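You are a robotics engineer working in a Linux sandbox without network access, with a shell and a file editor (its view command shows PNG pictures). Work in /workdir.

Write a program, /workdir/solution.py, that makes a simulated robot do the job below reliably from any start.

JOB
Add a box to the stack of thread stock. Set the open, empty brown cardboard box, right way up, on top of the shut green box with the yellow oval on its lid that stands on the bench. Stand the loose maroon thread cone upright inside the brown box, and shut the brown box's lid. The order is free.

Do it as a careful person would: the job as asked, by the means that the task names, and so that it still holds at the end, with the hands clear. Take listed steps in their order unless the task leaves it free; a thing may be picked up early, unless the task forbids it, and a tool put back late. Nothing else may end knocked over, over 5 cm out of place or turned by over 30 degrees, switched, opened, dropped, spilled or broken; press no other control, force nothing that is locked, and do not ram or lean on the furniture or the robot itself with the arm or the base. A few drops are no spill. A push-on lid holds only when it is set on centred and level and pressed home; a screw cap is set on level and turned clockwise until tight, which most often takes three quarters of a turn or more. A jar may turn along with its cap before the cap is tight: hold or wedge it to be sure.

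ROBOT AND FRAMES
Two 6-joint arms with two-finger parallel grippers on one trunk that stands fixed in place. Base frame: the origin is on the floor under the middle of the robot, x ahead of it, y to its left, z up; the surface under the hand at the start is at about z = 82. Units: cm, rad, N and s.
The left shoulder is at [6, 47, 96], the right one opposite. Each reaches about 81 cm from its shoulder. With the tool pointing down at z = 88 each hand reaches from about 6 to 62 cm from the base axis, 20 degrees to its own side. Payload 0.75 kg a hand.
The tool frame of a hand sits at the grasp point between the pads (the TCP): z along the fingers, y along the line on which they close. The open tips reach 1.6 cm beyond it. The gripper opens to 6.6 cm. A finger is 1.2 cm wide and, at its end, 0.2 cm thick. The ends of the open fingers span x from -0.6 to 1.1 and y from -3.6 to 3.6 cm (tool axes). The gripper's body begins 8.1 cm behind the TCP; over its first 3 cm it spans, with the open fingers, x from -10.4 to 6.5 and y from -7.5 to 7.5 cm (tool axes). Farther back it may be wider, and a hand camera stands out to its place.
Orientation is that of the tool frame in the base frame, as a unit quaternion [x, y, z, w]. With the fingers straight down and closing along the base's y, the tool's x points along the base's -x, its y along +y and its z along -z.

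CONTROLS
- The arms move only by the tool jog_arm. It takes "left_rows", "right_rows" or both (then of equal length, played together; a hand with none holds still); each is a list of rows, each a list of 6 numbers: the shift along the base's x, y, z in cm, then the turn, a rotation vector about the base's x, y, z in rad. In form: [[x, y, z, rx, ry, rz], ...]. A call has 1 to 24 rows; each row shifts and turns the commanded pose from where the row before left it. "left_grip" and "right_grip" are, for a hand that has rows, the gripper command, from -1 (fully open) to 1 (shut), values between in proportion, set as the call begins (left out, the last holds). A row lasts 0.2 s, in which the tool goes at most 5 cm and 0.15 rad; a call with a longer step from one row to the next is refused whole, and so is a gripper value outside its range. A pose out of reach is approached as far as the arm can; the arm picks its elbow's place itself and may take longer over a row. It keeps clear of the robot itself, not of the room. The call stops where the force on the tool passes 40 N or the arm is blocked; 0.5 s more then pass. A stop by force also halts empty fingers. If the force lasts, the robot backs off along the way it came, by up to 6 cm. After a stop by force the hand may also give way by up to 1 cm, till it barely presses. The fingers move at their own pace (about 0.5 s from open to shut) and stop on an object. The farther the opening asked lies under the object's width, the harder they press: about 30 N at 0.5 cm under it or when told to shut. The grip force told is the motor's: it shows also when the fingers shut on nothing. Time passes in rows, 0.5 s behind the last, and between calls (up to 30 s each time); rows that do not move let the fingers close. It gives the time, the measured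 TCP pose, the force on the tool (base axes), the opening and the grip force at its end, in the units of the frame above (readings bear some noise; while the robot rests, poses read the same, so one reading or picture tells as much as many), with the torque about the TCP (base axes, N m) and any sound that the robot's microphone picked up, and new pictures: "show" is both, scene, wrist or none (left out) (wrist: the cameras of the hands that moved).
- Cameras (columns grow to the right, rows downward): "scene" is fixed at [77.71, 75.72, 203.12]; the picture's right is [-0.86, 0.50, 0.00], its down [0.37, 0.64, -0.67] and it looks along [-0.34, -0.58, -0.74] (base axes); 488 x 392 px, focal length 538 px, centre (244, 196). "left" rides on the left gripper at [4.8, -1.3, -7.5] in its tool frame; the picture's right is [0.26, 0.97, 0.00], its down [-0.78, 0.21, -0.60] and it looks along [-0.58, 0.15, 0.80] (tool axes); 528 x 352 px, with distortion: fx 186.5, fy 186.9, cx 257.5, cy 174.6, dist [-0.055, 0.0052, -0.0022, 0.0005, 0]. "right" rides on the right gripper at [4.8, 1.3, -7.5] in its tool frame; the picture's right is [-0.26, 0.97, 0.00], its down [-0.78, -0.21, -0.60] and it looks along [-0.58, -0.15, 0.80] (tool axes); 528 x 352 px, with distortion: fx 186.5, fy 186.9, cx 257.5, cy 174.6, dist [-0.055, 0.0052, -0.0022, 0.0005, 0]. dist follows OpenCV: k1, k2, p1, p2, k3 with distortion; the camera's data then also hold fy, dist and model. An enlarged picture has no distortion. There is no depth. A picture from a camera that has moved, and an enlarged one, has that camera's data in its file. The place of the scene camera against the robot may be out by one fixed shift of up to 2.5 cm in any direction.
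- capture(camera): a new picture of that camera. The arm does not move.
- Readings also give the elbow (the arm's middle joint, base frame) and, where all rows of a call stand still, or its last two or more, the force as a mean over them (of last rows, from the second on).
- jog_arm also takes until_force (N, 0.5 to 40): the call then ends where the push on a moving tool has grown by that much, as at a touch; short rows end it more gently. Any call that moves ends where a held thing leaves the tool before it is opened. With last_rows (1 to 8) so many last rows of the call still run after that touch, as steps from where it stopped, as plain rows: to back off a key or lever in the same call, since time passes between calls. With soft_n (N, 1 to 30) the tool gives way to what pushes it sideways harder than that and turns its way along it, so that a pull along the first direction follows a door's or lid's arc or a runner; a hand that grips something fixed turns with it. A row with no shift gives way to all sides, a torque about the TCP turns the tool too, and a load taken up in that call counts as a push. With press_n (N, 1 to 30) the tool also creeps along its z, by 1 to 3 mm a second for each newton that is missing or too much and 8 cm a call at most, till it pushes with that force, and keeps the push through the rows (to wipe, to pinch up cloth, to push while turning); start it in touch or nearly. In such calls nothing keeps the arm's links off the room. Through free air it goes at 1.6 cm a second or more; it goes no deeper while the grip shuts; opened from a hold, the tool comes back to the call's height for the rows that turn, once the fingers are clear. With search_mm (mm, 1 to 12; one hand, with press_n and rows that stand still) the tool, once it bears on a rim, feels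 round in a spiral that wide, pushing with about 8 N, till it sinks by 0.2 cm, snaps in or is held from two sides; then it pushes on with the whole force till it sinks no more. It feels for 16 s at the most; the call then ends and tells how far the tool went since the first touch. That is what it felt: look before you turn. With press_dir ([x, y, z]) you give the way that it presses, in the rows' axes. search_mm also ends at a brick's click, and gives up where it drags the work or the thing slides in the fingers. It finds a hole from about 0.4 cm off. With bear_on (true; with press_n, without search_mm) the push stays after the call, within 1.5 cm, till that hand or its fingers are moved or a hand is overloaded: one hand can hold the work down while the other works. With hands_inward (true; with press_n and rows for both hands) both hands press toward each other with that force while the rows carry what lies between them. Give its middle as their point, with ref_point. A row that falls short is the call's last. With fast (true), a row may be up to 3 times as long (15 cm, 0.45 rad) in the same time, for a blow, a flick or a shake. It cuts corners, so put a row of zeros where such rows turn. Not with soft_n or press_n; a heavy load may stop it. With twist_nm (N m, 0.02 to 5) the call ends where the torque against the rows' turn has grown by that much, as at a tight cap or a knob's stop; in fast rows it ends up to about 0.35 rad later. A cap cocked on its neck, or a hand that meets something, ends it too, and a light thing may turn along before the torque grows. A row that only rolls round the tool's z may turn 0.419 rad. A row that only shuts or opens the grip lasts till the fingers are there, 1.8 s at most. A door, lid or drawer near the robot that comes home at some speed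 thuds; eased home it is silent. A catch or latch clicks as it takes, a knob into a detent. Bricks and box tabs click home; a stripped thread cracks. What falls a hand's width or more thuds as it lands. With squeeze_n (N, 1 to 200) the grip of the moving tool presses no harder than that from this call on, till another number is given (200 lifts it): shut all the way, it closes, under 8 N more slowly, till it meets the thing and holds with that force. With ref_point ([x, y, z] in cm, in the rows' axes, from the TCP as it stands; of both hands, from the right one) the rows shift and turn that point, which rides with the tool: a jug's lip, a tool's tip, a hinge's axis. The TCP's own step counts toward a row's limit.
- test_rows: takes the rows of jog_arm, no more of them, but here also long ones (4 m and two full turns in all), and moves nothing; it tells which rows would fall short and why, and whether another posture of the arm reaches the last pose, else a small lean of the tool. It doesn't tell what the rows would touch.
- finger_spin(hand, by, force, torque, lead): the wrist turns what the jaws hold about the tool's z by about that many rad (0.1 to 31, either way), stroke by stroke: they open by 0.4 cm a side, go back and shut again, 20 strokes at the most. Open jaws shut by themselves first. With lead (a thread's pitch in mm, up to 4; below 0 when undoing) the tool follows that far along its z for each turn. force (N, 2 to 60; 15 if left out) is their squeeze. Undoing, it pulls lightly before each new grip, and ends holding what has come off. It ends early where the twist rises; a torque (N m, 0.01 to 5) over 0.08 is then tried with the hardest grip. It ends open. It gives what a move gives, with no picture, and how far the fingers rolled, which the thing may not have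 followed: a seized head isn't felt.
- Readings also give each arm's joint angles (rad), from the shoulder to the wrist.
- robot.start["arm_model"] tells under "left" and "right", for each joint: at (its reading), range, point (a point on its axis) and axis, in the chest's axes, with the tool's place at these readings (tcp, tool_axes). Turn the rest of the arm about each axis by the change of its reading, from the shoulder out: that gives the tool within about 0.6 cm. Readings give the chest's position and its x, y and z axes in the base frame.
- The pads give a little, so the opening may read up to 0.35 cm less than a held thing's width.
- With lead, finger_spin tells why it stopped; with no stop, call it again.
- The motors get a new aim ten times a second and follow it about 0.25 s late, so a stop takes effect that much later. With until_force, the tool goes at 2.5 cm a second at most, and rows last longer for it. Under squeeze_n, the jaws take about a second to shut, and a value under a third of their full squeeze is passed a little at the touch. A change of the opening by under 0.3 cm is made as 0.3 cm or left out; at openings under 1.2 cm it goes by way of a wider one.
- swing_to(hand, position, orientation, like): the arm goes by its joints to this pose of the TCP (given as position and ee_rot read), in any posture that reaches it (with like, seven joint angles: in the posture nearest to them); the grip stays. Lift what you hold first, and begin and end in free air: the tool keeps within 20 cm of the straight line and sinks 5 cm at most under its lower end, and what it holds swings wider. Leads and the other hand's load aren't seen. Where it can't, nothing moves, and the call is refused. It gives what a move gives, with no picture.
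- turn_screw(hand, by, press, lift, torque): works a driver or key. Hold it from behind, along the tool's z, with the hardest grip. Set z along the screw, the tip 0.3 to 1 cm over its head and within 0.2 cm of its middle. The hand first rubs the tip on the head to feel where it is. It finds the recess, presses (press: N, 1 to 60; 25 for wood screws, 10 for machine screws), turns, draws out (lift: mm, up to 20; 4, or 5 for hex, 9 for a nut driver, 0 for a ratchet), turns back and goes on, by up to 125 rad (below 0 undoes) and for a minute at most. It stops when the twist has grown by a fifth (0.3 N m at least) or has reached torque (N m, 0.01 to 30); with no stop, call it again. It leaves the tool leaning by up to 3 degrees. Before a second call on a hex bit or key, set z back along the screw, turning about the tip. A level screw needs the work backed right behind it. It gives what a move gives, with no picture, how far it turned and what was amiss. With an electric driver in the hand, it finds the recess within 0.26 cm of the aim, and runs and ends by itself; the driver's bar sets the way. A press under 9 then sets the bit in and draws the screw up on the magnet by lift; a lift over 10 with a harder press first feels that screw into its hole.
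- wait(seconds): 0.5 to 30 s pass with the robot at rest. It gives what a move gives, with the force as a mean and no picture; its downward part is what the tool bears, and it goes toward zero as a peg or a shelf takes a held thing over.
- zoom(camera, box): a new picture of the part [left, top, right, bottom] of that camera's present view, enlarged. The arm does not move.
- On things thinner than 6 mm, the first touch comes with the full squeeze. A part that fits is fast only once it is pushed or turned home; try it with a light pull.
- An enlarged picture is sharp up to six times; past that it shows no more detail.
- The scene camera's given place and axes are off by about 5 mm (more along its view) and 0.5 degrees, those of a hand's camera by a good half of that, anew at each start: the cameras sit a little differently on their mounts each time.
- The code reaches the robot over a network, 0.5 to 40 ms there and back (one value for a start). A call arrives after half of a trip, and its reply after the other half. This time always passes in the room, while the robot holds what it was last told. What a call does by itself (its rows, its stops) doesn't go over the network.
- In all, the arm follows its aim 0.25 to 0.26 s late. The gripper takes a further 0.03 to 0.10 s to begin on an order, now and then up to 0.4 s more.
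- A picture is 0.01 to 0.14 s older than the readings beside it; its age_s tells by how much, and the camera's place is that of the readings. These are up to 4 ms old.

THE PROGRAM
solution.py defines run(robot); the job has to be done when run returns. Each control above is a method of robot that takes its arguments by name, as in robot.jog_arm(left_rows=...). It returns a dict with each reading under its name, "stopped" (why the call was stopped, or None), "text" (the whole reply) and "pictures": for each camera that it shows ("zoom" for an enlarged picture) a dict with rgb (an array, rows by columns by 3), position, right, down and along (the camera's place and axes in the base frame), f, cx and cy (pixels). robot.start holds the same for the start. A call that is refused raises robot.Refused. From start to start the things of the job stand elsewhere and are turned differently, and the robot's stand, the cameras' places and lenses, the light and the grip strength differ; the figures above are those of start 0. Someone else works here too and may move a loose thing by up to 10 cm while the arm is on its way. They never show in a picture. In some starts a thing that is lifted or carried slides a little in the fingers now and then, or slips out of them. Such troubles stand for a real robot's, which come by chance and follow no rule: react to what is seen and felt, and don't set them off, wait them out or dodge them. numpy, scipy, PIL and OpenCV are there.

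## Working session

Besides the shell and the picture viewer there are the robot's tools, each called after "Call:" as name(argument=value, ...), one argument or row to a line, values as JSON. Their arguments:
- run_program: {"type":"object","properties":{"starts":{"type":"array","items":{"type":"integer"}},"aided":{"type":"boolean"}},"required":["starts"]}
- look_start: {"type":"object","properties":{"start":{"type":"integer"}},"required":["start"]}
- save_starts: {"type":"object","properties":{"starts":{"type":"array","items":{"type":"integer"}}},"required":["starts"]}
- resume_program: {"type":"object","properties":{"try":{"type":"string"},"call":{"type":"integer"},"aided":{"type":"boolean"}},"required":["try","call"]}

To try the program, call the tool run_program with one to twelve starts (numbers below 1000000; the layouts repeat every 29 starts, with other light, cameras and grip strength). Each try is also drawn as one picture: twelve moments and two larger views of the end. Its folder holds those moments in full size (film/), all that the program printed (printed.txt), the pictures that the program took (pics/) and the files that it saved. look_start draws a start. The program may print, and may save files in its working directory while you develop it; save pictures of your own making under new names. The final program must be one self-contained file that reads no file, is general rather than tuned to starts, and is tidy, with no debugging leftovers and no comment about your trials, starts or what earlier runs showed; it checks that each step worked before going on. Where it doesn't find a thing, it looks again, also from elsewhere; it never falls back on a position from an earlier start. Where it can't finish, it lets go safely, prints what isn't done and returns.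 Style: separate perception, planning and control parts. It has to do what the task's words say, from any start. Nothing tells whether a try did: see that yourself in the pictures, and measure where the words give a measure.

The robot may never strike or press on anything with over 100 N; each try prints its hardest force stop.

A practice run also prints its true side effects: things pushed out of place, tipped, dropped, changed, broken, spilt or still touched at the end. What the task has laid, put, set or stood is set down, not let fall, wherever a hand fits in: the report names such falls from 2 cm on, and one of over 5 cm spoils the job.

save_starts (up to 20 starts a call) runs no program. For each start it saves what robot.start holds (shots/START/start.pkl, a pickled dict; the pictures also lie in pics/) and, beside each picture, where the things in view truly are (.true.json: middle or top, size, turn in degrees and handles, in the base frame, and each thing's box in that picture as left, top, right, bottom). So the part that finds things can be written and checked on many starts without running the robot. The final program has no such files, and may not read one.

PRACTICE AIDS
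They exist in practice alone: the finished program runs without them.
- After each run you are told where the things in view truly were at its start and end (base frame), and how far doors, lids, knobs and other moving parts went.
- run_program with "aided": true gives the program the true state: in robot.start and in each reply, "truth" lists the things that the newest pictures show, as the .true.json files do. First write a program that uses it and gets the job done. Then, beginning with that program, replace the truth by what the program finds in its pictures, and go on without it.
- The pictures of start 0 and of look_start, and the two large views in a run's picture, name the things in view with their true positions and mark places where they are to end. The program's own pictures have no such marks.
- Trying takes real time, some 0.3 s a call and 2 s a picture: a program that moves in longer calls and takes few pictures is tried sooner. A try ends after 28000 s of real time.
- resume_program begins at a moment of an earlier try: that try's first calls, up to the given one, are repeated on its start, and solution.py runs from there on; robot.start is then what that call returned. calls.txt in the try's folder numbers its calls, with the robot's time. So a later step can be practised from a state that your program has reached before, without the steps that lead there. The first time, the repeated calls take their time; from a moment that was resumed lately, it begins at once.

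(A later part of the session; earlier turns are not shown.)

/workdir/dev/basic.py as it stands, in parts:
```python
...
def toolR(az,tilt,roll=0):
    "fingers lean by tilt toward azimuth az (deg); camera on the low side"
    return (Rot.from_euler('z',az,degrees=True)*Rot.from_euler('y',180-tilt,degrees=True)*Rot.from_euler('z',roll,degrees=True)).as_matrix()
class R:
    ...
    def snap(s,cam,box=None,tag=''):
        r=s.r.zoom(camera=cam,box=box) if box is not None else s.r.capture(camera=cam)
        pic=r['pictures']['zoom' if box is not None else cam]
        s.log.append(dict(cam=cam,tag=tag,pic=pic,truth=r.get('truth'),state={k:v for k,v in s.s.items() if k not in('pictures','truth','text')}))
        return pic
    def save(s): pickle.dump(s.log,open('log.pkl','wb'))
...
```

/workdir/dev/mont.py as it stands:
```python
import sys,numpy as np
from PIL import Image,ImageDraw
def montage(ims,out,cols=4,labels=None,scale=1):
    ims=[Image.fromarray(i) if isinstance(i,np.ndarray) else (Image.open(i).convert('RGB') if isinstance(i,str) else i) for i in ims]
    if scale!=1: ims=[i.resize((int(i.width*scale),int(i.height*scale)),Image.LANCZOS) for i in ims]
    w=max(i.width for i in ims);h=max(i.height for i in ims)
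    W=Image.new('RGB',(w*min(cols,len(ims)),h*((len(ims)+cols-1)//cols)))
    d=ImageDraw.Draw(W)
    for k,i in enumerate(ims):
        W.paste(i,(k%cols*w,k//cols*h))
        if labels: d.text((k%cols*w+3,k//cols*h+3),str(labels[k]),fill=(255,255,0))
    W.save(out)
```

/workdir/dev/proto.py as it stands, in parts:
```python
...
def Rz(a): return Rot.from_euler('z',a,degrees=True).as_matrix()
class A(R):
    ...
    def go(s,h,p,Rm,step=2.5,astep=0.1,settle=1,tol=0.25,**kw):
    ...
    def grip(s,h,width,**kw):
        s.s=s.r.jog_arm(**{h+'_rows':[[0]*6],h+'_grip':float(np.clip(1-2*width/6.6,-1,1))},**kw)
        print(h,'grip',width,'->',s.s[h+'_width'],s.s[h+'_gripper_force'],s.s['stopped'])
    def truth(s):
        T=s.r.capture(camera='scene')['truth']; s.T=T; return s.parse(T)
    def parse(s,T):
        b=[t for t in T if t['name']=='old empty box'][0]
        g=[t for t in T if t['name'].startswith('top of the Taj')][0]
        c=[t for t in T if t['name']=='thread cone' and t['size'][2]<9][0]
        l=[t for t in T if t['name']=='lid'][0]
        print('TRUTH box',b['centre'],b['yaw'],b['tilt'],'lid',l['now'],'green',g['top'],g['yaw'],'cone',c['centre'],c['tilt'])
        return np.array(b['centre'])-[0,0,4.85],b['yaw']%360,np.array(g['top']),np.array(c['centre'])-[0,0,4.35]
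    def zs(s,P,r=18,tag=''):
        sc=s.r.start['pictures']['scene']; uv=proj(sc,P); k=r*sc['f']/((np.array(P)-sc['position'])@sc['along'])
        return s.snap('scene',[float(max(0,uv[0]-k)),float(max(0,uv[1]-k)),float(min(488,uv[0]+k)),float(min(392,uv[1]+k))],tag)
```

```bash
cd /workdir; cat > dev/show.py <<'E'
import sys,glob,pickle;sys.path.insert(0,'/workdir/dev')
from mont import *
d=sorted(glob.glob('/workdir/runs/*'+(sys.argv[1] if len(sys.argv)>1 else '')+'*/'))[-1]
L=pickle.load(open(d+'log.pkl','rb'))
a=int(sys.argv[2]) if len(sys.argv)>2 else 0
L=L[a:a+16]
montage([l['pic']['rgb'] for l in L],'/workdir/pics/z.png',labels=[l['cam']+' '+l['tag'] for l in L])
E
cat $(ls -d runs/*/ | tail -1)printed.txt; python3 dev/show.py
```

```text
TRUTH box [48.8, -17.5, 86.8] -157.0 0 lid 110.0 green [45.0, 5.0, 93.8] -90.0 cone [43.1, 36.3, 86.4] 0
left [ 28.  35. 112.] its 0 err [0.29 0.08 0.33] [-0.5  0.5  0.2] F [11.2, -7.2, 9.3] w 6.59 0.1 reach 43.9
right [ 40.8 -10.2 103.6] its 1 err [ 0.08 -0.07 -0.08] [ 0.1 -0.2  0.1] F [-1.9, -4.9, 1.2] w 6.59 0.1 reach 45.4
right [ 41.  -10.2  94.2] its 0 err [ 0.02 -0.08  0.12] [ 0.1 -0.3 -0. ] F [0.9, 2.7, 7.0] w 4.01 0.0 reach 41.6
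right [44.5 -8.7 89.6] its 2 err [ 0.03 -0.07 -0.62] [-0.3  0.6 -0.2] F [-4.0, -4.2, -1.0] w 4.01 0.1 reach 43.6
right grip 0 -> 0.19 33.3 None
TRUTH box [47.8, -18.7, 86.9] -161.0 0 lid 110.9 green [45.0, 5.0, 93.8] -90.0 cone [43.1, 36.3, 86.4] 0
right [44.5 -8.7 93.6] its 1 err [ 0.12 -0.01  0.02] [-0.2  0.1 -0.2] F [1.3, -0.6, -11.5] w 0.19 32.4 reach 44.6
TRUTH box [47.8, -18.6, 91.2] -161.0 1 lid 110.9 green [45.0, 5.0, 93.8] -90.0 cone [43.1, 36.3, 86.4] 0
right [ 44.5  -8.7 104.6] its 1 err [0.29 0.14 0.67] [ 0.4 -0.4 -0.4] F [14.9, 16.9, 3.8] w 0.19 32.5 reach 48.9
right [ 33.7   4.5 105. ] its 1 err [ 0.08 -0.16  0.61] [ 0.5 -0.4 -0.1] F [2.8, 2.0, 6.1] w 0.19 32.6 reach 53.4
TRUTH box [43.7, 3.0, 102.5] -93.0 3 lid 111.0 green [45.0, 5.0, 93.8] -90.0 cone [43.1, 36.3, 86.4] 0
right [ 33.7   4.5 103.5] its 1 err [ 0.04 -0.01 -0.  ] [0.2 0.2 0.1] F [1.3, -0.5, 3.9] w 0.19 32.4 reach 52.7
right [ 33.7   4.5 102.5] its 0 err [-0.03 -0.05  0.03] [0.2 0.3 0.1] F [2.2, 0.8, 7.0] w 0.19 32.5 reach 52.3
right [ 33.7   4.5 102. ] its 0 err [-0.08  0.05  0.22] [0.3 0.  0.2] F [3.3, 2.5, 7.7] w 0.19 33.0 reach 52.1
right [ 33.7   4.5 101.5] its 0 err [-0.18  0.04  0.2 ] [ 0.5 -0.2  0.7] F [2.0, 3.6, 7.6] w 0.21 32.6 reach 51.9
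right [ 33.7   4.5 101.1] its 0 err [-0.09  0.12  0.37] [ 0.6 -0.3  0.6] F [2.4, 2.0, 8.6] w 0.21 33.0 reach 51.7
TRUTH box [43.5, 3.3, 98.8] -92.0 1 lid 111.1 green [45.0, 5.0, 93.8] -90.0 cone [43.1, 36.3, 86.4] 0
right grip 3 -> 3.0 0.0 None
TRUTH box [43.4, 3.3, 98.6] -92.0 0 lid 111.1 green [45.0, 5.0, 93.8] -90.0 cone [43.1, 36.3, 86.4] 0
right [ 33.7   0.  106.9] its 0 err [ 0.19  0.72 -2.11] [-1.3  1.   0.2] F [13.5, 18.1, 2.8] w 3.0 0.1 reach 51.2
right [ 30. -30. 112.] its 0 err [ 0.07  0.57 -0.29] [0.2 0.1 0.3] F [8.6, 7.9, 3.8] w 6.59 0.1 reach 41.5
TRUTH box [42.6, 0.7, 98.6] -80.0 0 lid 112.3 green [45.0, 5.0, 93.8] -90.0 cone [43.1, 36.3, 86.4] 0
left [ 41.6  40.5 100.2] its 1 err [0.38 0.16 0.37] [-0.1 -0.8  0.1] F [1.5, 1.6, 6.6] w 6.59 0.1 reach 40.1
left [42.5 38.1 93.7] its 1 err [ 0.17 -0.04  0.08] [-0.3 -0.5 -0.2] F [0.8, -0.3, 4.6] w 6.59 0.0 reach 37.6
left [43.1 36.3 89.1] its 0 err [ 0.02 -0.09  0.19] [-0.3 -0.  -0.2] F [3.4, 1.5, 7.4] w 6.59 0.2 reach 36.6
left grip 0 -> 3.59 13.0 None
TRUTH box [42.6, 0.7, 98.6] -80.0 0 lid 112.3 green [45.0, 5.0, 93.8] -90.0 cone [42.9, 36.2, 86.4] 2
left [ 40.1  42.3 113. ] its 1 err [ 0.13  0.1  -0.04] [-0.1  0.2  0.1] F [2.0, -0.7, -8.5] w 3.59 12.8 reach 47.6
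TRUTH box [42.6, 0.7, 98.6] -80.0 0 lid 112.3 green [45.0, 5.0, 93.8] -90.0 cone [40.1, 42.6, 110.2] 2
```

View /workdir/pics/z.png

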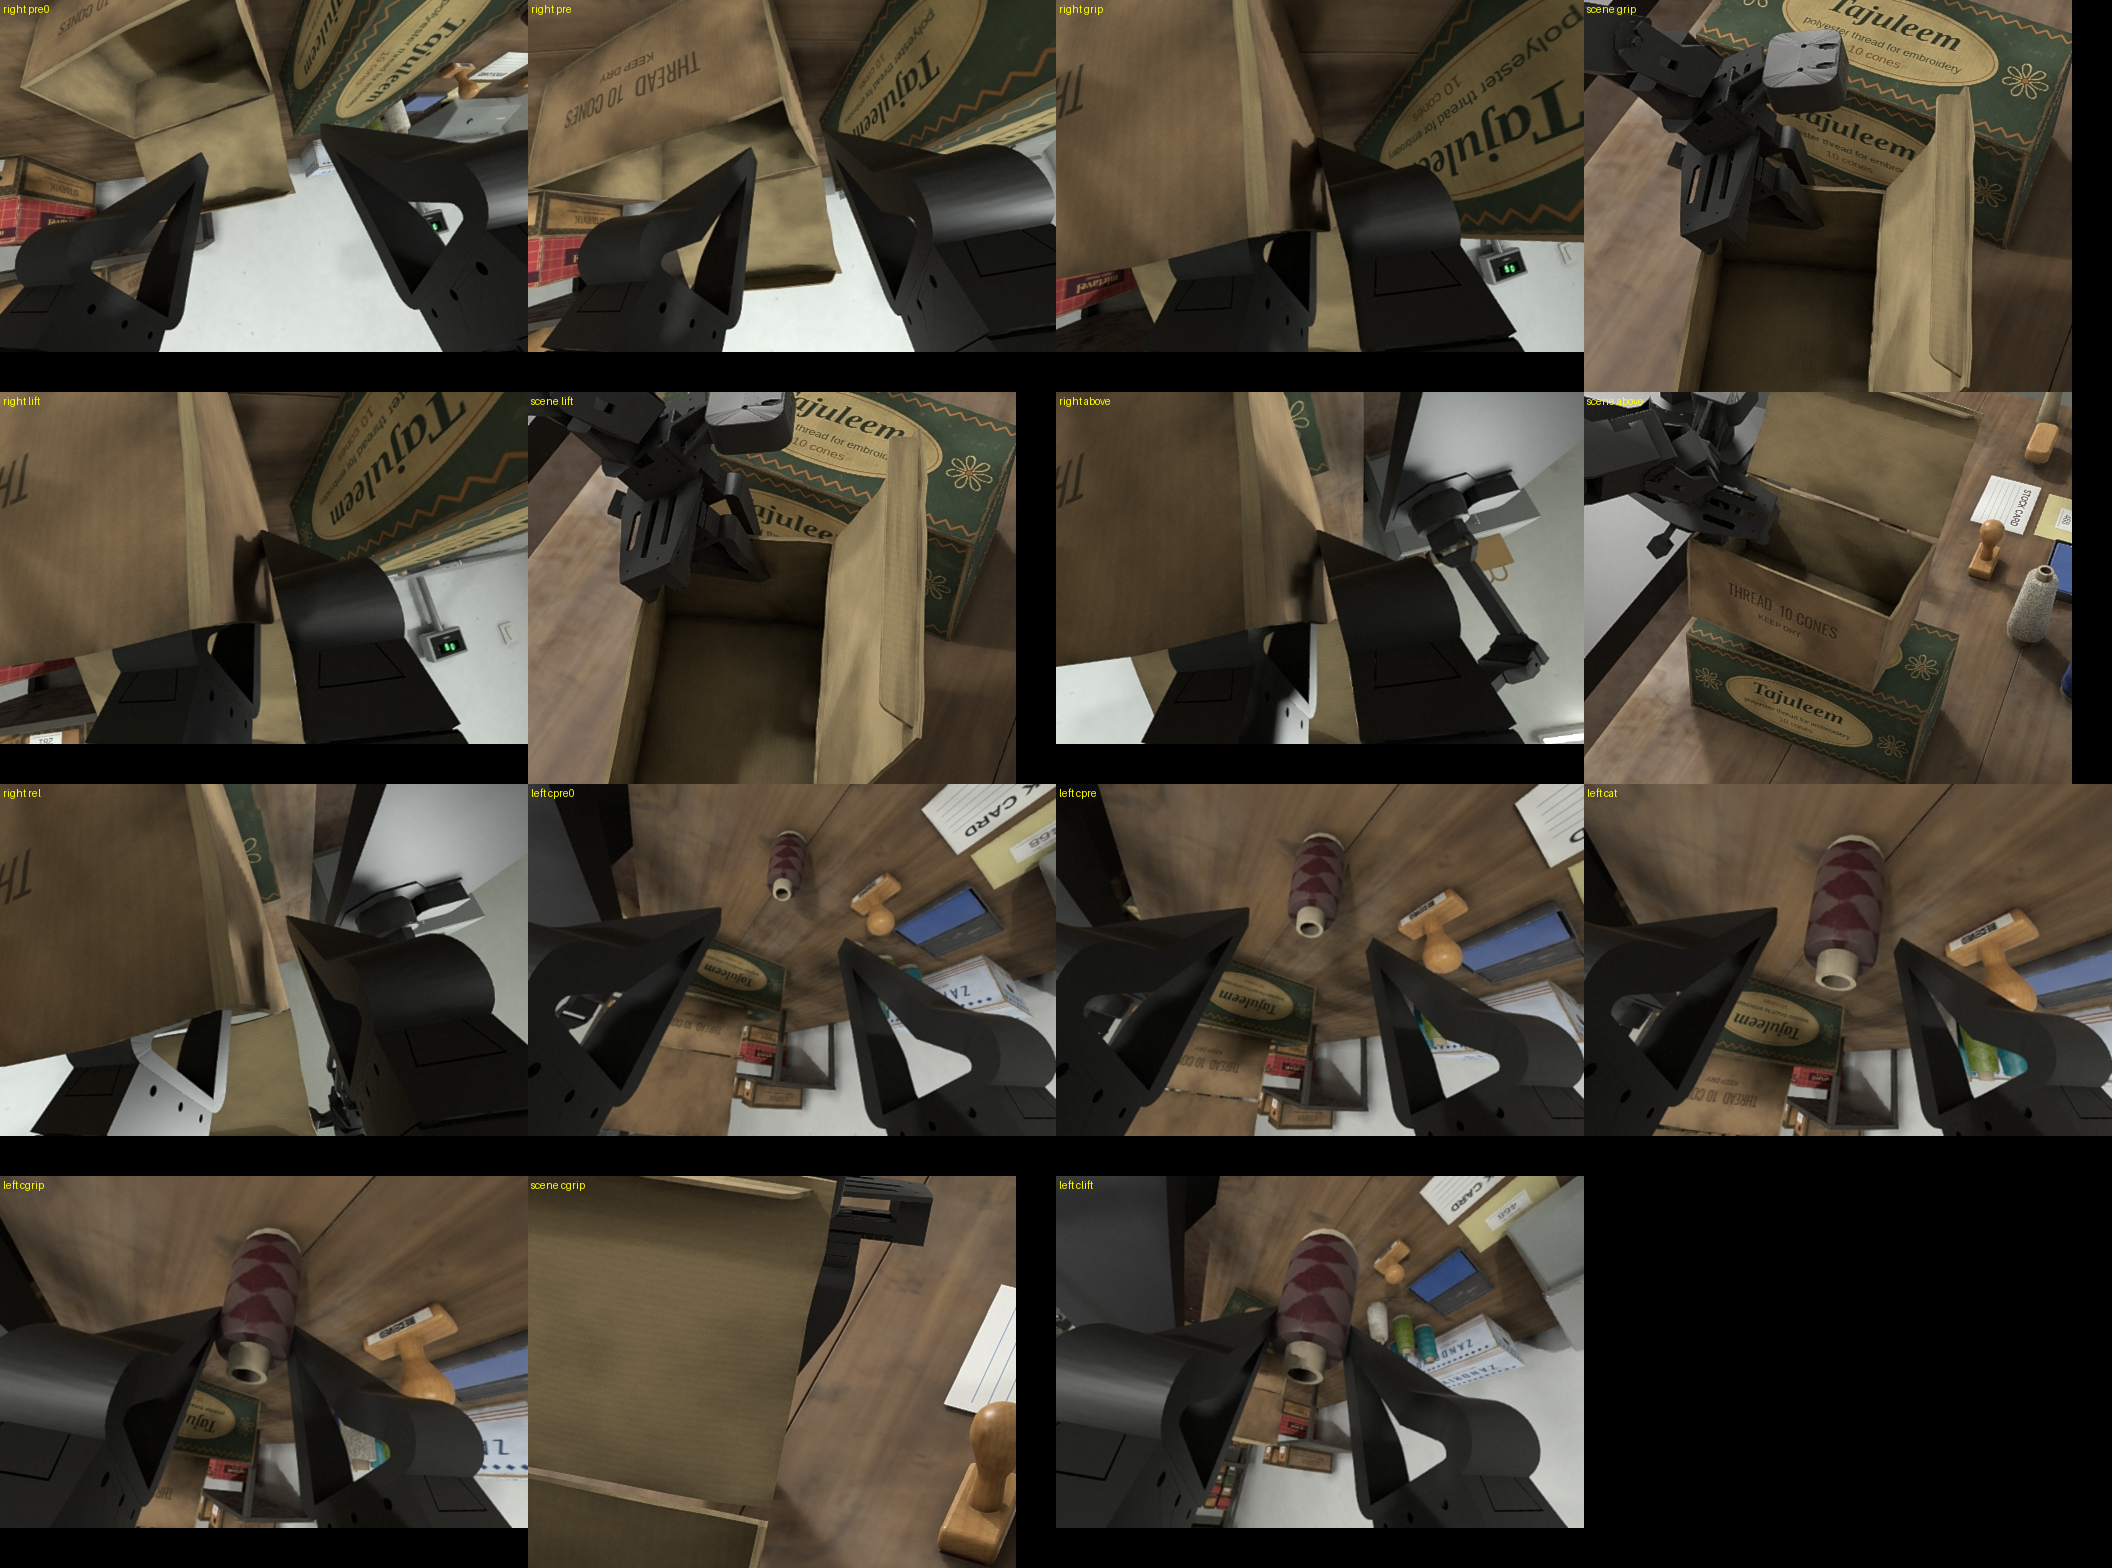

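```bash
cd /workdir; cat > solution.py <<'E'
import sys; sys.path.insert(0,'/workdir/dev')
from proto import *
def run(robot):
  a=A(robot)
  try:
    B,y,G,C=a.parse(a.T)
    a.go('left',[28,35,112],toolR(0,0),settle=0)
    t=35
    pb=np.array([-0.7,-9.8,8.2])
    p=B+Rz(y)@pb; Rm=toolR(y+180,t)
    a.go('right',p+[0,0,14]-10*Rz(y+180)[:,0],Rm); a.snap('right',tag='pre0')
    a.go('right',p+[0,0,5],Rm,grip=-0.2); a.snap('right',tag='pre')
    a.go('right',p,Rm,step=1.2,settle=2)
    a.grip('right',0); a.truth()
    a.go('right',p+[0,0,15],Rm,step=1.5)
    goal=G+[-1.5,1,0]; p2=goal+Rz(270)@pb; R2=toolR(90,t)
    a.go('right',p2+[0,0,3.5],R2,step=2,astep=.07); a.truth()
    for dz in(1,.5,0,-.4):
        a.go('right',p2+[0,0,dz],R2,step=.6,settle=1 if dz>0.9 else 0)
    a.grip('right',2.5); a.truth()
    a.go('right',p2+[0,0,5],R2,step=1.5,settle=0)
    a.go('right',p2+[-3,-10,12],R2,step=1.5,settle=0,grip=-1); a.snap('right',tag='after')
    a.go('right',[30,-30,112],toolR(30,20),settle=0,grip=-1)
    B,y,G,C=a.truth()
    # cone
    t=22
    Rm=toolR(-70,t); p=C+[0,0,7.3]
    a.go('left',p-7*Rm[:,2],Rm)
    a.go('left',p,Rm,step=1,settle=3)
    a.grip('left',0,squeeze_n=15); a.snap('left',tag='cgrip'); a.truth()
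    a.go('left',p+[-10,0,26],toolR(-60,40),step=1.5)
    q=B+Rz(y)@[1.5,-2,7.6]; R2=toolR(-60,t)
    a.go('left',q+[-14,3,13],toolR(-50,35),step=1.5); a.snap('left',tag='near')
    a.go('left',q+[0,0,11],toolR(-60,32),step=1.5); a.snap('left',tag='above'); a.zs(q,16,'above'); a.truth()
    a.go('left',q+[0,0,4],R2,step=1); a.snap('left',tag='in4')
    for dz in(2,1,.5,0,-.3):
        a.go('left',q+[0,0,dz],R2,step=.6,settle=1 if dz>0.9 else 0)
    a.snap('left',tag='down'); a.zs(q,16,'down'); a.truth()
    a.grip('left',4.6); a.truth()
    a.go('left',q+[0,0,4],R2,step=1,settle=0);a.snap('left',tag='up4')
    a.go('left',q+[-3,0,11],toolR(-60,32),step=1.5,settle=0); a.snap('left',tag='up11'); a.truth()
    a.go('left',q+[-16,3,15],toolR(-50,40),step=2,settle=0,grip=1)
    hinge=B+Rz(y)@[-6,-2,9.8]
    Rl=toolR(-75,45)
    def arc(ang,r=9.5,off=0.3):
        s,c=np.sin(np.radians(ang)),np.cos(np.radians(ang))
        return hinge+Rz(y)@[r*c-off*s,0,r*s+off*c]-1.6*Rl[:,2]
    a.go('left',arc(135)+[-14,4,3],Rl,settle=0)
    a.go('left',arc(135),Rl); a.snap('left',tag='behind')
    for ang in(115,100,85,70,55,40,25,15,8,3,0,-2):
        a.go('left',arc(ang),Rl,step=1.2,settle=0); a.truth()
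        if ang in(55,0): a.zs(q,16,'lid%d'%ang)
    a.snap('left',tag='shut')
    a.go('left',arc(0)+[0,4,8],Rl,settle=0,grip=-1); a.truth(); a.snap('left',tag='end'); a.zs(q,16,'end')
  finally: a.save()
E
```

```text
(no output)
```

Call:
run_program(
  starts=[14],
  aided=true,
)

```text
start 14: the program crashed; ended at 54 s after 36 calls; force stops 0; side effects: rack box cone is still touched; picture: runs/007_start14/film.png
truly, at the start (base frame, cm): old empty box middle [48.8, -17.5, 86.8], turned -157.0 degrees; top of the Tajuleem box of red thread top [45.0, 5.0, 93.8], turned -90.0 degrees; thread cone middle [43.1, 36.3, 86.4], turned -16.0 degrees; heap box top [48.8, -17.5, 82.3], turned -157.0 degrees; lid middle [56.3, -14.4, 98.0], turned to 110.0 degrees (shut 0.0, open 130.0); lid middle [45.0, 4.4, 93.6], turned to -0.0 degrees (shut 0.0, open 130.0); Tajuleem box of red thread middle [45.0, 5.0, 87.7], turned -90.0 degrees
truly, at the end (base frame, cm): old empty box middle [43.6, 4.9, 98.6], turned -93.0 degrees; thread cone middle [43.0, 36.2, 86.4], turned -16.0 degrees; lid middle [44.0, 13.0, 109.8], turned to 110.1 degrees (shut 0.0, open 130.0); rubber stamp middle [56.0, 38.0, 85.9], turned -90.0 degrees; index card middle [55.5, 53.5, 82.1], turned -90.0 degrees; thread cone middle [64.0, 27.0, 87.4], turned 20.0 degrees; supplies drawer middle [44.7, 55.0, 70.2], slid to 0.0 (shut 0.0, open 32.0); ink pad middle [71.0, 41.0, 82.8], turned -90.0 degrees; fresh shade label middle [64.5, 53.5, 82.2], turned -90.0 degrees; label backing card middle [64.5, 53.5, 82.1], turned 180.0 degrees; thread cone middle [72.0, 28.0, 87.4], turned 70.0 degrees; Tajuleem box of red thread middle [45.0, 5.0, 87.7], turned -90.0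 degrees; lid middle [45.0, 4.4, 93.6], turned to -0.0 degrees (shut 0.0, open 130.0); thread cone middle [72.0, 20.0, 87.4], turned -80.0 degrees; sample drawer middle [44.7, 6.0, 70.2], slid to 0.0 (shut 0.0, open 32.0); nail brush middle [57.0, 69.0, 83.7], turned -90.0 degrees
truly, parts that move: lid turns from 0 (shut) to 130 (open) degrees: 110 at the start, 110 to 110 on the way, 110 at the end; lid turns from 0 (shut) to 130 (open) degrees: -0 at the start, -0 to -0 on the way, -0 at the end; sample drawer slides from 0 (shut) to 320 (open) mm: 0 at the start, 0 to 0 on the way, 0 at the end; stationery drawer slides from 0 (shut) to 320 (open) mm: 0 at the start, 0 to 0 on the way, 0 at the end; lid turns from 0 (shut) to 130 (open) degrees: 110 at the start, 110 to 110 on the way, 110 at the end; lid turns from 0 (shut) to 130 (open) degrees: 110.1 at the start, 110.1 to 110.1 on the way, 110.1 at the end; lid turns from 0 (shut) to 130 (open) degrees: 110.1 at the start, 110.1 to 110.1 on the way, 110.1 at the end; lid turns from 0 (shut) to 130 (open) degrees: 110.1 at the start, 110.1 to 110.1 on the way, 110.1 at the end
.0, 93.8] -90.0 cone [43.1, 36.3, 86.4] 0
right [ 45.6  -8.2 105.2] its 1 err [0.14 0.28 0.07] [-0.1 -0.  -0.2] F [6.7, 6.7, -2.5] w 0.19 33.1 reach 51.7
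right [ 33.7   6.7 105.5] its 1 err [0.02 0.07 0.45] [ 0.3 -0.3  0.1] F [2.4, 2.9, 5.1] w 0.19 33.3 reach 56.7
TRUTH box [43.6, 4.8, 101.9] -93.0 3 lid 110.1 green [45.0, 5.0, 93.8] -90.0 cone [43.1, 36.3, 86.4] 0
right [ 33.7   6.7 103. ] its 1 err [-0.07  0.17 -0.63] [-0.3 -0.   0.7] F [12.4, 17.6, 5.7] w 0.21 32.9 reach 55.7
right [ 33.7   6.7 102.5] its 0 err [-0.07  0.14 -0.17] [ 0.2 -0.1  0.5] F [12.6, 20.0, 10.7] w 0.21 32.8 reach 55.4
right [ 33.7   6.7 102. ] its 0 err [-0.05  0.08  0.25] [ 0.6 -0.1  0.4] F [12.3, 19.5, 12.3] w 0.21 32.6 reach 55.2
right [ 33.7   6.7 101.6] its 0 err [-0.04  0.09  0.62] [ 0.9 -0.3  0.3] F [12.2, 17.3, 13.3] w 0.21 33.2 reach 55.1
right grip 2.5 -> 2.51 0.0 None
TRUTH box [43.6, 4.9, 98.6] -93.0 0 lid 110.1 green [45.0, 5.0, 93.8] -90.0 cone [43.1, 36.3, 86.4] 0
right [ 33.7   6.7 107. ] its 0 err [-0.12 -0.2   0.45] [ 0.6  0.2 -0.5] F [-15.6, -23.3, -10.7] w 2.51 0.1 reach 57.4
right [ 30.7  -3.3 114. ] its 0 err [ 0.39  0.7  -0.82] [-0.7  0.9 -0.6] F [13.0, 19.3, 8.0] w 6.59 0.1 reach 53.2
right [ 30. -30. 112.] its 0 err [0.11 0.4  0.65] [ 1.1 -0.1 -0.5] F [9.2, 8.2, 7.0] w 6.59 0.1 reach 41.5
TRUTH box [43.6, 4.9, 98.6] -93.0 0 lid 110.1 green [45.0, 5.0, 93.8] -90.0 cone [43.1, 36.3, 86.4] 0
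left [42.2 38.8 95.8] its 1 err [0.18 0.06 0.13] [-0.1 -0.1 -0.3] F [-9.0, 2.1, 0.1] w 6.59 0.0 reach 38.4
left [43.1 36.3 89.4] its 1 err [ 0.02 -0.   -0.01] [ 0.  -0.1 -0.1] F [2.6, 0.7, 6.4] w 6.59 0.0 reach 36.7
left grip 0 -> 3.57 12.3 None
Traceback (most recent call last):
  File "solution.py", line 30, in run
    a.grip('left',0,squeeze_n=15); a.snap('left',tag='cgrip'); a.truth()
                                                               ~~~~~~~^^
  File "/workdir/dev/proto.py", line 36, in truth
    T=s.r.capture(camera='scene')['truth']; s.T=T; return s.parse(T)
                                                          ~~~~~~~^^^
  File "/workdir/dev/proto.py", line 39, in parse
    g=[t for t in T if t['name'].startswith('top of the Taj')][0]
      ~~~~~~~~~~~~~~~~~~~~~~~~~~~~~~~~~~~~~~~~~~~~~~~~~~~~~~~~^^^
IndexError: list index out of range
```

```bash
cd /workdir; cat $(ls -d runs/*/ | tail -1)printed.txt; python3 dev/show.py
```

```text
TRUTH box [48.8, -17.5, 86.8] -157.0 0 lid 110.0 green [45.0, 5.0, 93.8] -90.0 cone [43.1, 36.3, 86.4] 0
left [ 28.  35. 112.] its 0 err [0.33 0.04 0.35] [-0.5  0.5  0.2] F [11.0, -7.1, 8.6] w 6.59 0.1 reach 43.9
right [ 36.4 -12.1 104.2] its 1 err [-0.01  0.04 -0.27] [-0.1  0.1  0.1] F [5.5, 8.1, 3.2] w 6.59 0.2 reach 43.8
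right [45.6 -8.2 95.2] its 1 err [0.07 0.15 0.18] [ 0.3 -0.3  0.4] F [-12.2, -13.8, -2.3] w 4.01 0.0 reach 47.6
right [45.6 -8.2 90.2] its 1 err [ 0.08 -0.12  0.01] [ 0.2 -0.1 -0.3] F [2.0, 3.5, 5.8] w 4.01 0.1 reach 46.2
right grip 0 -> 0.19 33.3 None
TRUTH box [48.5, -18.4, 86.9] -161.0 0 lid 110.0 green [45.0, 5.0, 93.8] -90.0 cone [43.1, 36.3, 86.4] 0
right [ 45.6  -8.2 105.2] its 1 err [0.14 0.28 0.07] [-0.1 -0.  -0.2] F [6.7, 6.7, -2.5] w 0.19 33.1 reach 51.7
right [ 33.7   6.7 105.5] its 1 err [0.02 0.07 0.45] [ 0.3 -0.3  0.1] F [2.4, 2.9, 5.1] w 0.19 33.3 reach 56.7
TRUTH box [43.6, 4.8, 101.9] -93.0 3 lid 110.1 green [45.0, 5.0, 93.8] -90.0 cone [43.1, 36.3, 86.4] 0
right [ 33.7   6.7 103. ] its 1 err [-0.07  0.17 -0.63] [-0.3 -0.   0.7] F [12.4, 17.6, 5.7] w 0.21 32.9 reach 55.7
right [ 33.7   6.7 102.5] its 0 err [-0.07  0.14 -0.17] [ 0.2 -0.1  0.5] F [12.6, 20.0, 10.7] w 0.21 32.8 reach 55.4
right [ 33.7   6.7 102. ] its 0 err [-0.05  0.08  0.25] [ 0.6 -0.1  0.4] F [12.3, 19.5, 12.3] w 0.21 32.6 reach 55.2
right [ 33.7   6.7 101.6] its 0 err [-0.04  0.09  0.62] [ 0.9 -0.3  0.3] F [12.2, 17.3, 13.3] w 0.21 33.2 reach 55.1
right grip 2.5 -> 2.51 0.0 None
TRUTH box [43.6, 4.9, 98.6] -93.0 0 lid 110.1 green [45.0, 5.0, 93.8] -90.0 cone [43.1, 36.3, 86.4] 0
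right [ 33.7   6.7 107. ] its 0 err [-0.12 -0.2   0.45] [ 0.6  0.2 -0.5] F [-15.6, -23.3, -10.7] w 2.51 0.1 reach 57.4
right [ 30.7  -3.3 114. ] its 0 err [ 0.39  0.7  -0.82] [-0.7  0.9 -0.6] F [13.0, 19.3, 8.0] w 6.59 0.1 reach 53.2
right [ 30. -30. 112.] its 0 err [0.11 0.4  0.65] [ 1.1 -0.1 -0.5] F [9.2, 8.2, 7.0] w 6.59 0.1 reach 41.5
TRUTH box [43.6, 4.9, 98.6] -93.0 0 lid 110.1 green [45.0, 5.0, 93.8] -90.0 cone [43.1, 36.3, 86.4] 0
left [42.2 38.8 95.8] its 1 err [0.18 0.06 0.13] [-0.1 -0.1 -0.3] F [-9.0, 2.1, 0.1] w 6.59 0.0 reach 38.4
left [43.1 36.3 89.4] its 1 err [ 0.02 -0.   -0.01] [ 0.  -0.1 -0.1] F [2.6, 0.7, 6.4] w 6.59 0.0 reach 36.7
left grip 0 -> 3.57 12.3 None
Traceback (most recent call last):
  File "solution.py", line 30, in run
    a.grip('left',0,squeeze_n=15); a.snap('left',tag='cgrip'); a.truth()
                                                               ~~~~~~~^^
  File "/workdir/dev/proto.py", line 36, in truth
    T=s.r.capture(camera='scene')['truth']; s.T=T; return s.parse(T)
                                                          ~~~~~~~^^^
  File "/workdir/dev/proto.py", line 39, in parse
    g=[t for t in T if t['name'].startswith('top of the Taj')][0]
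      ~~~~~~~~~~~~~~~~~~~~~~~~~~~~~~~~~~~~~~~~~~~~~~~~~~~~~~~~^^^
IndexError: list index out of range
```

View /workdir/pics/z.png

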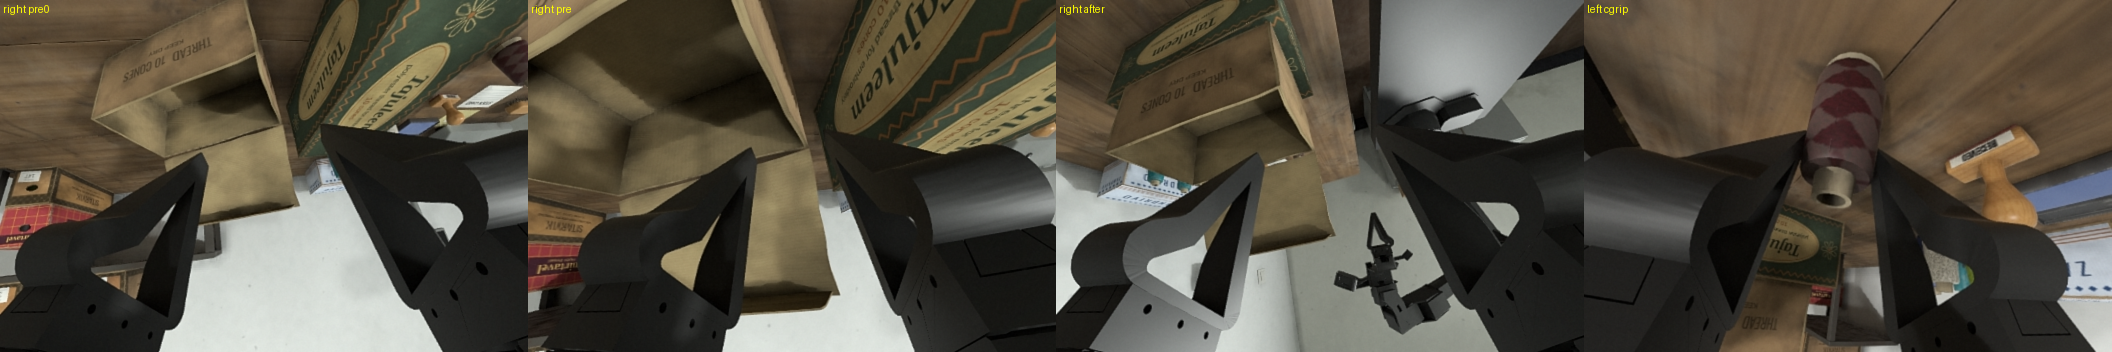

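```bash
cd /workdir; python3 - <<'E'
s=open('dev/proto.py').read()
s=s.replace("""    def parse(s,T):
""","""    def parse(s,T):
        T=s.all=list(T)+getattr(s,'all',[])
""")
s=s.replace("l=[t for t in T if t['name']=='lid'][0]","l=[t for t in T if t['name']=='lid' and abs(t['pivot'][2]-93.6)>0.15][0]")
open('dev/proto.py','w').write(s)
E
```

```text
(no output)
```

Call:
run_program(
  starts=[14],
  aided=true,
)

```text
start 14: the program ran to its end; ended at 116 s after 104 calls; force stops 0; side effects: none; picture: runs/008_start14/film.png
truly, at the start (base frame, cm): old empty box middle [48.8, -17.5, 86.8], turned -157.0 degrees; top of the Tajuleem box of red thread top [45.0, 5.0, 93.8], turned -90.0 degrees; thread cone middle [43.1, 36.3, 86.4], turned -16.0 degrees; heap box top [48.8, -17.5, 82.3], turned -157.0 degrees; lid middle [56.3, -14.4, 98.0], turned to 110.0 degrees (shut 0.0, open 130.0); lid middle [45.0, 4.4, 93.6], turned to -0.0 degrees (shut 0.0, open 130.0); Tajuleem box of red thread middle [45.0, 5.0, 87.7], turned -90.0 degrees
truly, at the end (base frame, cm): old empty box middle [40.5, 4.8, 98.6], turned -93.0 degrees; lid middle [40.5, 4.3, 103.6], turned to -0.0 degrees (shut 0.0, open 130.0); lid middle [45.0, 4.4, 93.6], turned to -0.0 degrees (shut 0.0, open 130.0); Tajuleem box of red thread middle [45.0, 5.0, 87.7], turned -90.0 degrees; thread cone middle [64.0, 27.0, 87.4], turned 20.0 degrees; sample drawer middle [44.7, 6.0, 70.2], slid to 0.0 (shut 0.0, open 32.0); thread cone middle [72.0, 20.0, 87.4], turned -80.0 degrees; rubber stamp middle [56.0, 38.0, 85.9], turned -90.0 degrees; thread cone middle [72.0, 28.0, 87.4], turned 70.0 degrees
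truly, parts that move: lid turns from 0 (shut) to 130 (open) degrees: 110 at the start, 110 to 110 on the way, 110 at the end; lid turns from 0 (shut) to 130 (open) degrees: -0 at the start, -0 to -0 on the way, -0 at the end; sample drawer slides from 0 (shut) to 320 (open) mm: 0 at the start, 0 to 0 on the way, 0 at the end; stationery drawer slides from 0 (shut) to 320 (open) mm: 0 at the start, 0 to 0 on the way, 0 at the end; lid turns from 0 (shut) to 130 (open) degrees: 110 at the start, 110 to 110 on the way, 110 at the end; lid turns from 0 (shut) to 130 (open) degrees: 110 at the start, 110 to 110 on the way, 110 at the end; lid turns from 0 (shut) to 130 (open) degrees: 110 at the start, 110 to 110 on the way, 110 at the end; lid turns from 0 (shut) to 130 (open) degrees: 110.1 at the start, 110.1 to 110.1 on the way, 110.1 at the end
[-0.2 -0.3  0.2] F [-13.7, 9.1, -9.1] w 0.0 26.1 reach 49.3
TRUTH box [43.6, 4.9, 98.6] -93.0 0 lid 103.0 green [45.0, 5.0, 93.8] -90.0 cone [41.7, 4.4, 98.5] 0
left [ 41.5  11.6 114.2] its 0 err [ 0.09  0.14 -0.02] [-0.  -0.2  0.1] F [-12.7, 11.7, -7.8] w 0.0 25.6 reach 50.3
TRUTH box [43.6, 4.8, 98.6] -93.0 0 lid 87.9 green [45.0, 5.0, 93.8] -90.0 cone [41.7, 4.4, 98.5] 0
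left [ 41.4   9.1 113.7] its 0 err [ 0.2   0.06 -0.13] [-0.  -0.2  0.1] F [-12.5, 12.4, -8.5] w 0.0 25.7 reach 51.1
TRUTH box [43.6, 4.8, 98.6] -93.0 0 lid 72.1 green [45.0, 5.0, 93.8] -90.0 cone [41.7, 4.4, 98.5] 0
left [ 41.3   6.9 112.6] its 0 err [ 0.16  0.13 -0.26] [ 0.1 -0.2  0.2] F [-13.8, 12.8, -8.3] w 0.0 25.7 reach 51.4
TRUTH box [43.6, 4.8, 98.6] -93.0 0 lid 56.3 green [45.0, 5.0, 93.8] -90.0 cone [41.7, 4.4, 98.5] 0
left [ 41.2   5.  111. ] its 0 err [ 0.17  0.14 -0.07] [-0.  -0.3  0.2] F [-10.4, 11.1, -4.7] w 0.0 25.5 reach 51.4
TRUTH box [43.6, 4.8, 98.6] -93.0 0 lid 40.8 green [45.0, 5.0, 93.8] -90.0 cone [41.7, 4.4, 98.5] 0
left [ 41.1   3.6 109. ] its 0 err [ 0.33 -0.05  0.39] [-0.4 -0.7  0.3] F [1.4, -1.2, 7.1] w 0.0 25.5 reach 51.0
TRUTH box [43.6, 4.8, 98.6] -93.0 0 lid 25.1 green [45.0, 5.0, 93.8] -90.0 cone [41.7, 4.4, 98.5] 0
left [ 41.    3.  107.4] its 0 err [0.44 0.06 0.38] [-0.3 -0.8  0.4] F [2.5, -1.0, 7.1] w 0.0 25.8 reach 50.6
TRUTH box [43.6, 4.8, 98.6] -93.0 0 lid 13.9 green [45.0, 5.0, 93.8] -90.0 cone [41.7, 4.4, 98.5] 0
left [ 41.    2.7 106.3] its 0 err [0.49 0.11 0.71] [-0.6 -1.   0.4] F [2.7, -0.9, 9.3] w 0.0 25.8 reach 50.2
TRUTH box [43.6, 4.8, 98.7] -93.0 0 lid 8.3 green [45.0, 5.0, 93.8] -90.0 cone [41.7, 4.3, 98.5] 0
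left [ 41.    2.6 105.5] its 0 err [0.47 0.2  0.76] [-0.9 -1.2  0.6] F [3.2, -1.1, 9.9] w 0.0 26.2 reach 49.8
TRUTH box [43.6, 4.8, 98.6] -93.0 0 lid 3.0 green [45.0, 5.0, 93.8] -90.0 cone [41.7, 4.3, 98.5] 0
left [ 41.    2.6 105. ] its 0 err [0.47 0.19 0.85] [-0.9 -1.2  0.6] F [3.7, -0.7, 9.5] w 0.0 25.6 reach 49.6
TRUTH box [43.6, 4.8, 98.6] -93.0 0 lid 0.1 green [45.0, 5.0, 93.8] -90.0 cone [41.7, 4.3, 98.5] 0
left [ 41.    2.6 104.6] its 0 err [0.48 0.11 1.15] [-1.1 -1.4  0.5] F [4.0, -0.8, 12.6] w 0.0 25.2 reach 49.5
TRUTH box [43.6, 4.7, 98.6] -93.0 0 lid -0.0 green [45.0, 5.0, 93.8] -90.0 cone [41.7, 4.3, 98.5] 0
left [ 41.    6.6 113. ] its 0 err [ 0.64 -0.6  -2.37] [ 1.5  1.1 -0.1] F [0.9, -0.5, -8.6] w 6.59 0.1 reach 51.6
TRUTH box [40.5, 4.8, 98.6] -93.0 0 lid -0.0 green [45.0, 5.0, 93.8] -90.0 cone [38.8, 4.4, 98.5] 0
```

```bash
cd /workdir; tail -n +22 $(ls -d runs/*/ | tail -1)printed.txt; python3 dev/show.py "" 3
```

```text
left [43.1 36.3 89.4] its 1 err [ 0.08 -0.01  0.01] [ 0.2 -0.1  0. ] F [2.1, 1.1, 6.9] w 6.59 0.1 reach 36.7
left grip 0 -> 3.55 12.3 None
TRUTH box [43.5, 4.9, 98.6] -93.0 0 lid 110.1 green [45.0, 5.0, 93.8] -90.0 cone [43.0, 36.2, 86.4] 1
left [ 33.1  36.3 115.4] its 1 err [-0.06  0.1   0.14] [-0.1 -0.1 -0.1] F [2.1, -1.3, -10.9] w 3.55 13.0 reach 40.4
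left [ 27.4   6.5 114.4] its 1 err [-0.13 -0.01  0.49] [-0.3 -0.4 -0. ] F [-2.6, 2.3, 1.9] w 3.55 13.3 reach 49.1
left [ 41.4   3.5 112.4] its 1 err [ 0.01 -0.06 -0.11] [ 0.2  0.3 -0.1] F [-16.8, 17.1, -13.5] w 3.57 13.4 reach 56.5
TRUTH box [43.5, 4.9, 98.6] -93.0 0 lid 110.1 green [45.0, 5.0, 93.8] -90.0 cone [42.0, 3.9, 109.2] 8
left [ 41.4   3.5 105.4] its 1 err [ 0.07 -0.03 -0.08] [0.  0.2 0.1] F [1.9, -2.3, 5.5] w 3.57 12.5 reach 56.1
left [ 41.4   3.5 103.4] its 1 err [-0.03 -0.06 -0.91] [0.8 0.6 0.1] F [9.1, -8.6, 3.4] w 3.57 12.9 reach 55.2
left [ 41.4   3.5 102.4] its 1 err [-0.05 -0.23 -0.92] [ 0.5  0.6 -0.4] F [9.1, -12.4, 0.2] w 3.57 13.4 reach 54.7
left [ 41.4   3.5 101.8] its 0 err [ 0.03 -0.19 -0.42] [ 0.2  0.4 -0.4] F [16.4, -19.7, 7.9] w 3.57 13.1 reach 54.5
left [ 41.4   3.5 101.4] its 0 err [ 0.03 -0.18  0.08] [-0.2  0.2 -0.3] F [14.0, -17.2, 9.3] w 3.57 13.2 reach 54.3
left [ 41.4   3.5 101. ] its 0 err [-0.04 -0.17  0.37] [-0.7 -0.2 -0.3] F [13.8, -16.9, 10.5] w 3.55 13.2 reach 54.1
TRUTH box [43.6, 4.9, 98.6] -93.0 0 lid 110.2 green [45.0, 5.0, 93.8] -90.0 cone [41.6, 4.2, 98.5] 3
left grip 4.6 -> 4.56 0.0 None
TRUTH box [43.6, 4.9, 98.6] -93.0 0 lid 110.2 green [45.0, 5.0, 93.8] -90.0 cone [41.7, 4.4, 98.5] 0
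left [ 41.4   3.5 105.4] its 0 err [-0.24  0.04  0.58] [-0.8 -0.5 -0.4] F [-13.8, 16.3, -10.5] w 4.56 0.0 reach 56.1
left [ 38.4   3.5 112.4] its 0 err [ 0.36 -0.57 -0.7 ] [ 0.5  0.3 -0.2] F [16.5, -19.7, 11.1] w 4.56 0.0 reach 55.0
TRUTH box [43.6, 4.9, 98.6] -93.0 0 lid 110.2 green [45.0, 5.0, 93.8] -90.0 cone [41.7, 4.4, 98.5] 0
left [ 25.4   6.5 116.4] its 0 err [ 0.19 -0.72  0.24] [ 0.1 -0.7 -0.6] F [6.2, -13.3, 6.7] w 0.0 25.6 reach 48.3
left [ 27.9  23.  114.2] its 0 err [ 0.35 -0.42  1.13] [-0.4 -0.4 -0.5] F [9.8, -8.2, 8.0] w 0.0 25.5 reach 38.5
left [ 41.9  19.  111.2] its 1 err [ 0.33 -0.01  0.68] [-0.6 -1.   0.1] F [1.2, 0.6, 6.4] w 0.0 26.2 reach 45.9
left [ 41.7  16.4 113.2] its 0 err [ 0.12  0.17 -0.02] [-0.3 -0.4  0.4] F [-13.9, 8.2, -8.9] w 0.0 25.5 reach 47.9
TRUTH box [43.6, 4.9, 98.6] -93.0 0 lid 110.2 green [45.0, 5.0, 93.8] -90.0 cone [41.7, 4.4, 98.5] 0
left [ 41.6  14.  114. ] its 0 err [ 0.23  0.13 -0.08] [-0.2 -0.3  0.2] F [-13.7, 9.1, -9.1] w 0.0 26.1 reach 49.3
TRUTH box [43.6, 4.9, 98.6] -93.0 0 lid 103.0 green [45.0, 5.0, 93.8] -90.0 cone [41.7, 4.4, 98.5] 0
left [ 41.5  11.6 114.2] its 0 err [ 0.09  0.14 -0.02] [-0.  -0.2  0.1] F [-12.7, 11.7, -7.8] w 0.0 25.6 reach 50.3
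TRUTH box [43.6, 4.8, 98.6] -93.0 0 lid 87.9 green [45.0, 5.0, 93.8] -90.0 cone [41.7, 4.4, 98.5] 0
left [ 41.4   9.1 113.7] its 0 err [ 0.2   0.06 -0.13] [-0.  -0.2  0.1] F [-12.5, 12.4, -8.5] w 0.0 25.7 reach 51.1
TRUTH box [43.6, 4.8, 98.6] -93.0 0 lid 72.1 green [45.0, 5.0, 93.8] -90.0 cone [41.7, 4.4, 98.5] 0
left [ 41.3   6.9 112.6] its 0 err [ 0.16  0.13 -0.26] [ 0.1 -0.2  0.2] F [-13.8, 12.8, -8.3] w 0.0 25.7 reach 51.4
TRUTH box [43.6, 4.8, 98.6] -93.0 0 lid 56.3 green [45.0, 5.0, 93.8] -90.0 cone [41.7, 4.4, 98.5] 0
left [ 41.2   5.  111. ] its 0 err [ 0.17  0.14 -0.07] [-0.  -0.3  0.2] F [-10.4, 11.1, -4.7] w 0.0 25.5 reach 51.4
TRUTH box [43.6, 4.8, 98.6] -93.0 0 lid 40.8 green [45.0, 5.0, 93.8] -90.0 cone [41.7, 4.4, 98.5] 0
left [ 41.1   3.6 109. ] its 0 err [ 0.33 -0.05  0.39] [-0.4 -0.7  0.3] F [1.4, -1.2, 7.1] w 0.0 25.5 reach 51.0
TRUTH box [43.6, 4.8, 98.6] -93.0 0 lid 25.1 green [45.0, 5.0, 93.8] -90.0 cone [41.7, 4.4, 98.5] 0
left [ 41.    3.  107.4] its 0 err [0.44 0.06 0.38] [-0.3 -0.8  0.4] F [2.5, -1.0, 7.1] w 0.0 25.8 reach 50.6
TRUTH box [43.6, 4.8, 98.6] -93.0 0 lid 13.9 green [45.0, 5.0, 93.8] -90.0 cone [41.7, 4.4, 98.5] 0
left [ 41.    2.7 106.3] its 0 err [0.49 0.11 0.71] [-0.6 -1.   0.4] F [2.7, -0.9, 9.3] w 0.0 25.8 reach 50.2
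TRUTH box [43.6, 4.8, 98.7] -93.0 0 lid 8.3 green [45.0, 5.0, 93.8] -90.0 cone [41.7, 4.3, 98.5] 0
left [ 41.    2.6 105.5] its 0 err [0.47 0.2  0.76] [-0.9 -1.2  0.6] F [3.2, -1.1, 9.9] w 0.0 26.2 reach 49.8
TRUTH box [43.6, 4.8, 98.6] -93.0 0 lid 3.0 green [45.0, 5.0, 93.8] -90.0 cone [41.7, 4.3, 98.5] 0
left [ 41.    2.6 105. ] its 0 err [0.47 0.19 0.85] [-0.9 -1.2  0.6] F [3.7, -0.7, 9.5] w 0.0 25.6 reach 49.6
TRUTH box [43.6, 4.8, 98.6] -93.0 0 lid 0.1 green [45.0, 5.0, 93.8] -90.0 cone [41.7, 4.3, 98.5] 0
left [ 41.    2.6 104.6] its 0 err [0.48 0.11 1.15] [-1.1 -1.4  0.5] F [4.0, -0.8, 12.6] w 0.0 25.2 reach 49.5
TRUTH box [43.6, 4.7, 98.6] -93.0 0 lid -0.0 green [45.0, 5.0, 93.8] -90.0 cone [41.7, 4.3, 98.5] 0
left [ 41.    6.6 113. ] its 0 err [ 0.64 -0.6  -2.37] [ 1.5  1.1 -0.1] F [0.9, -0.5, -8.6] w 6.59 0.1 reach 51.6
TRUTH box [40.5, 4.8, 98.6] -93.0 0 lid -0.0 green [45.0, 5.0, 93.8] -90.0 cone [38.8, 4.4, 98.5] 0
```

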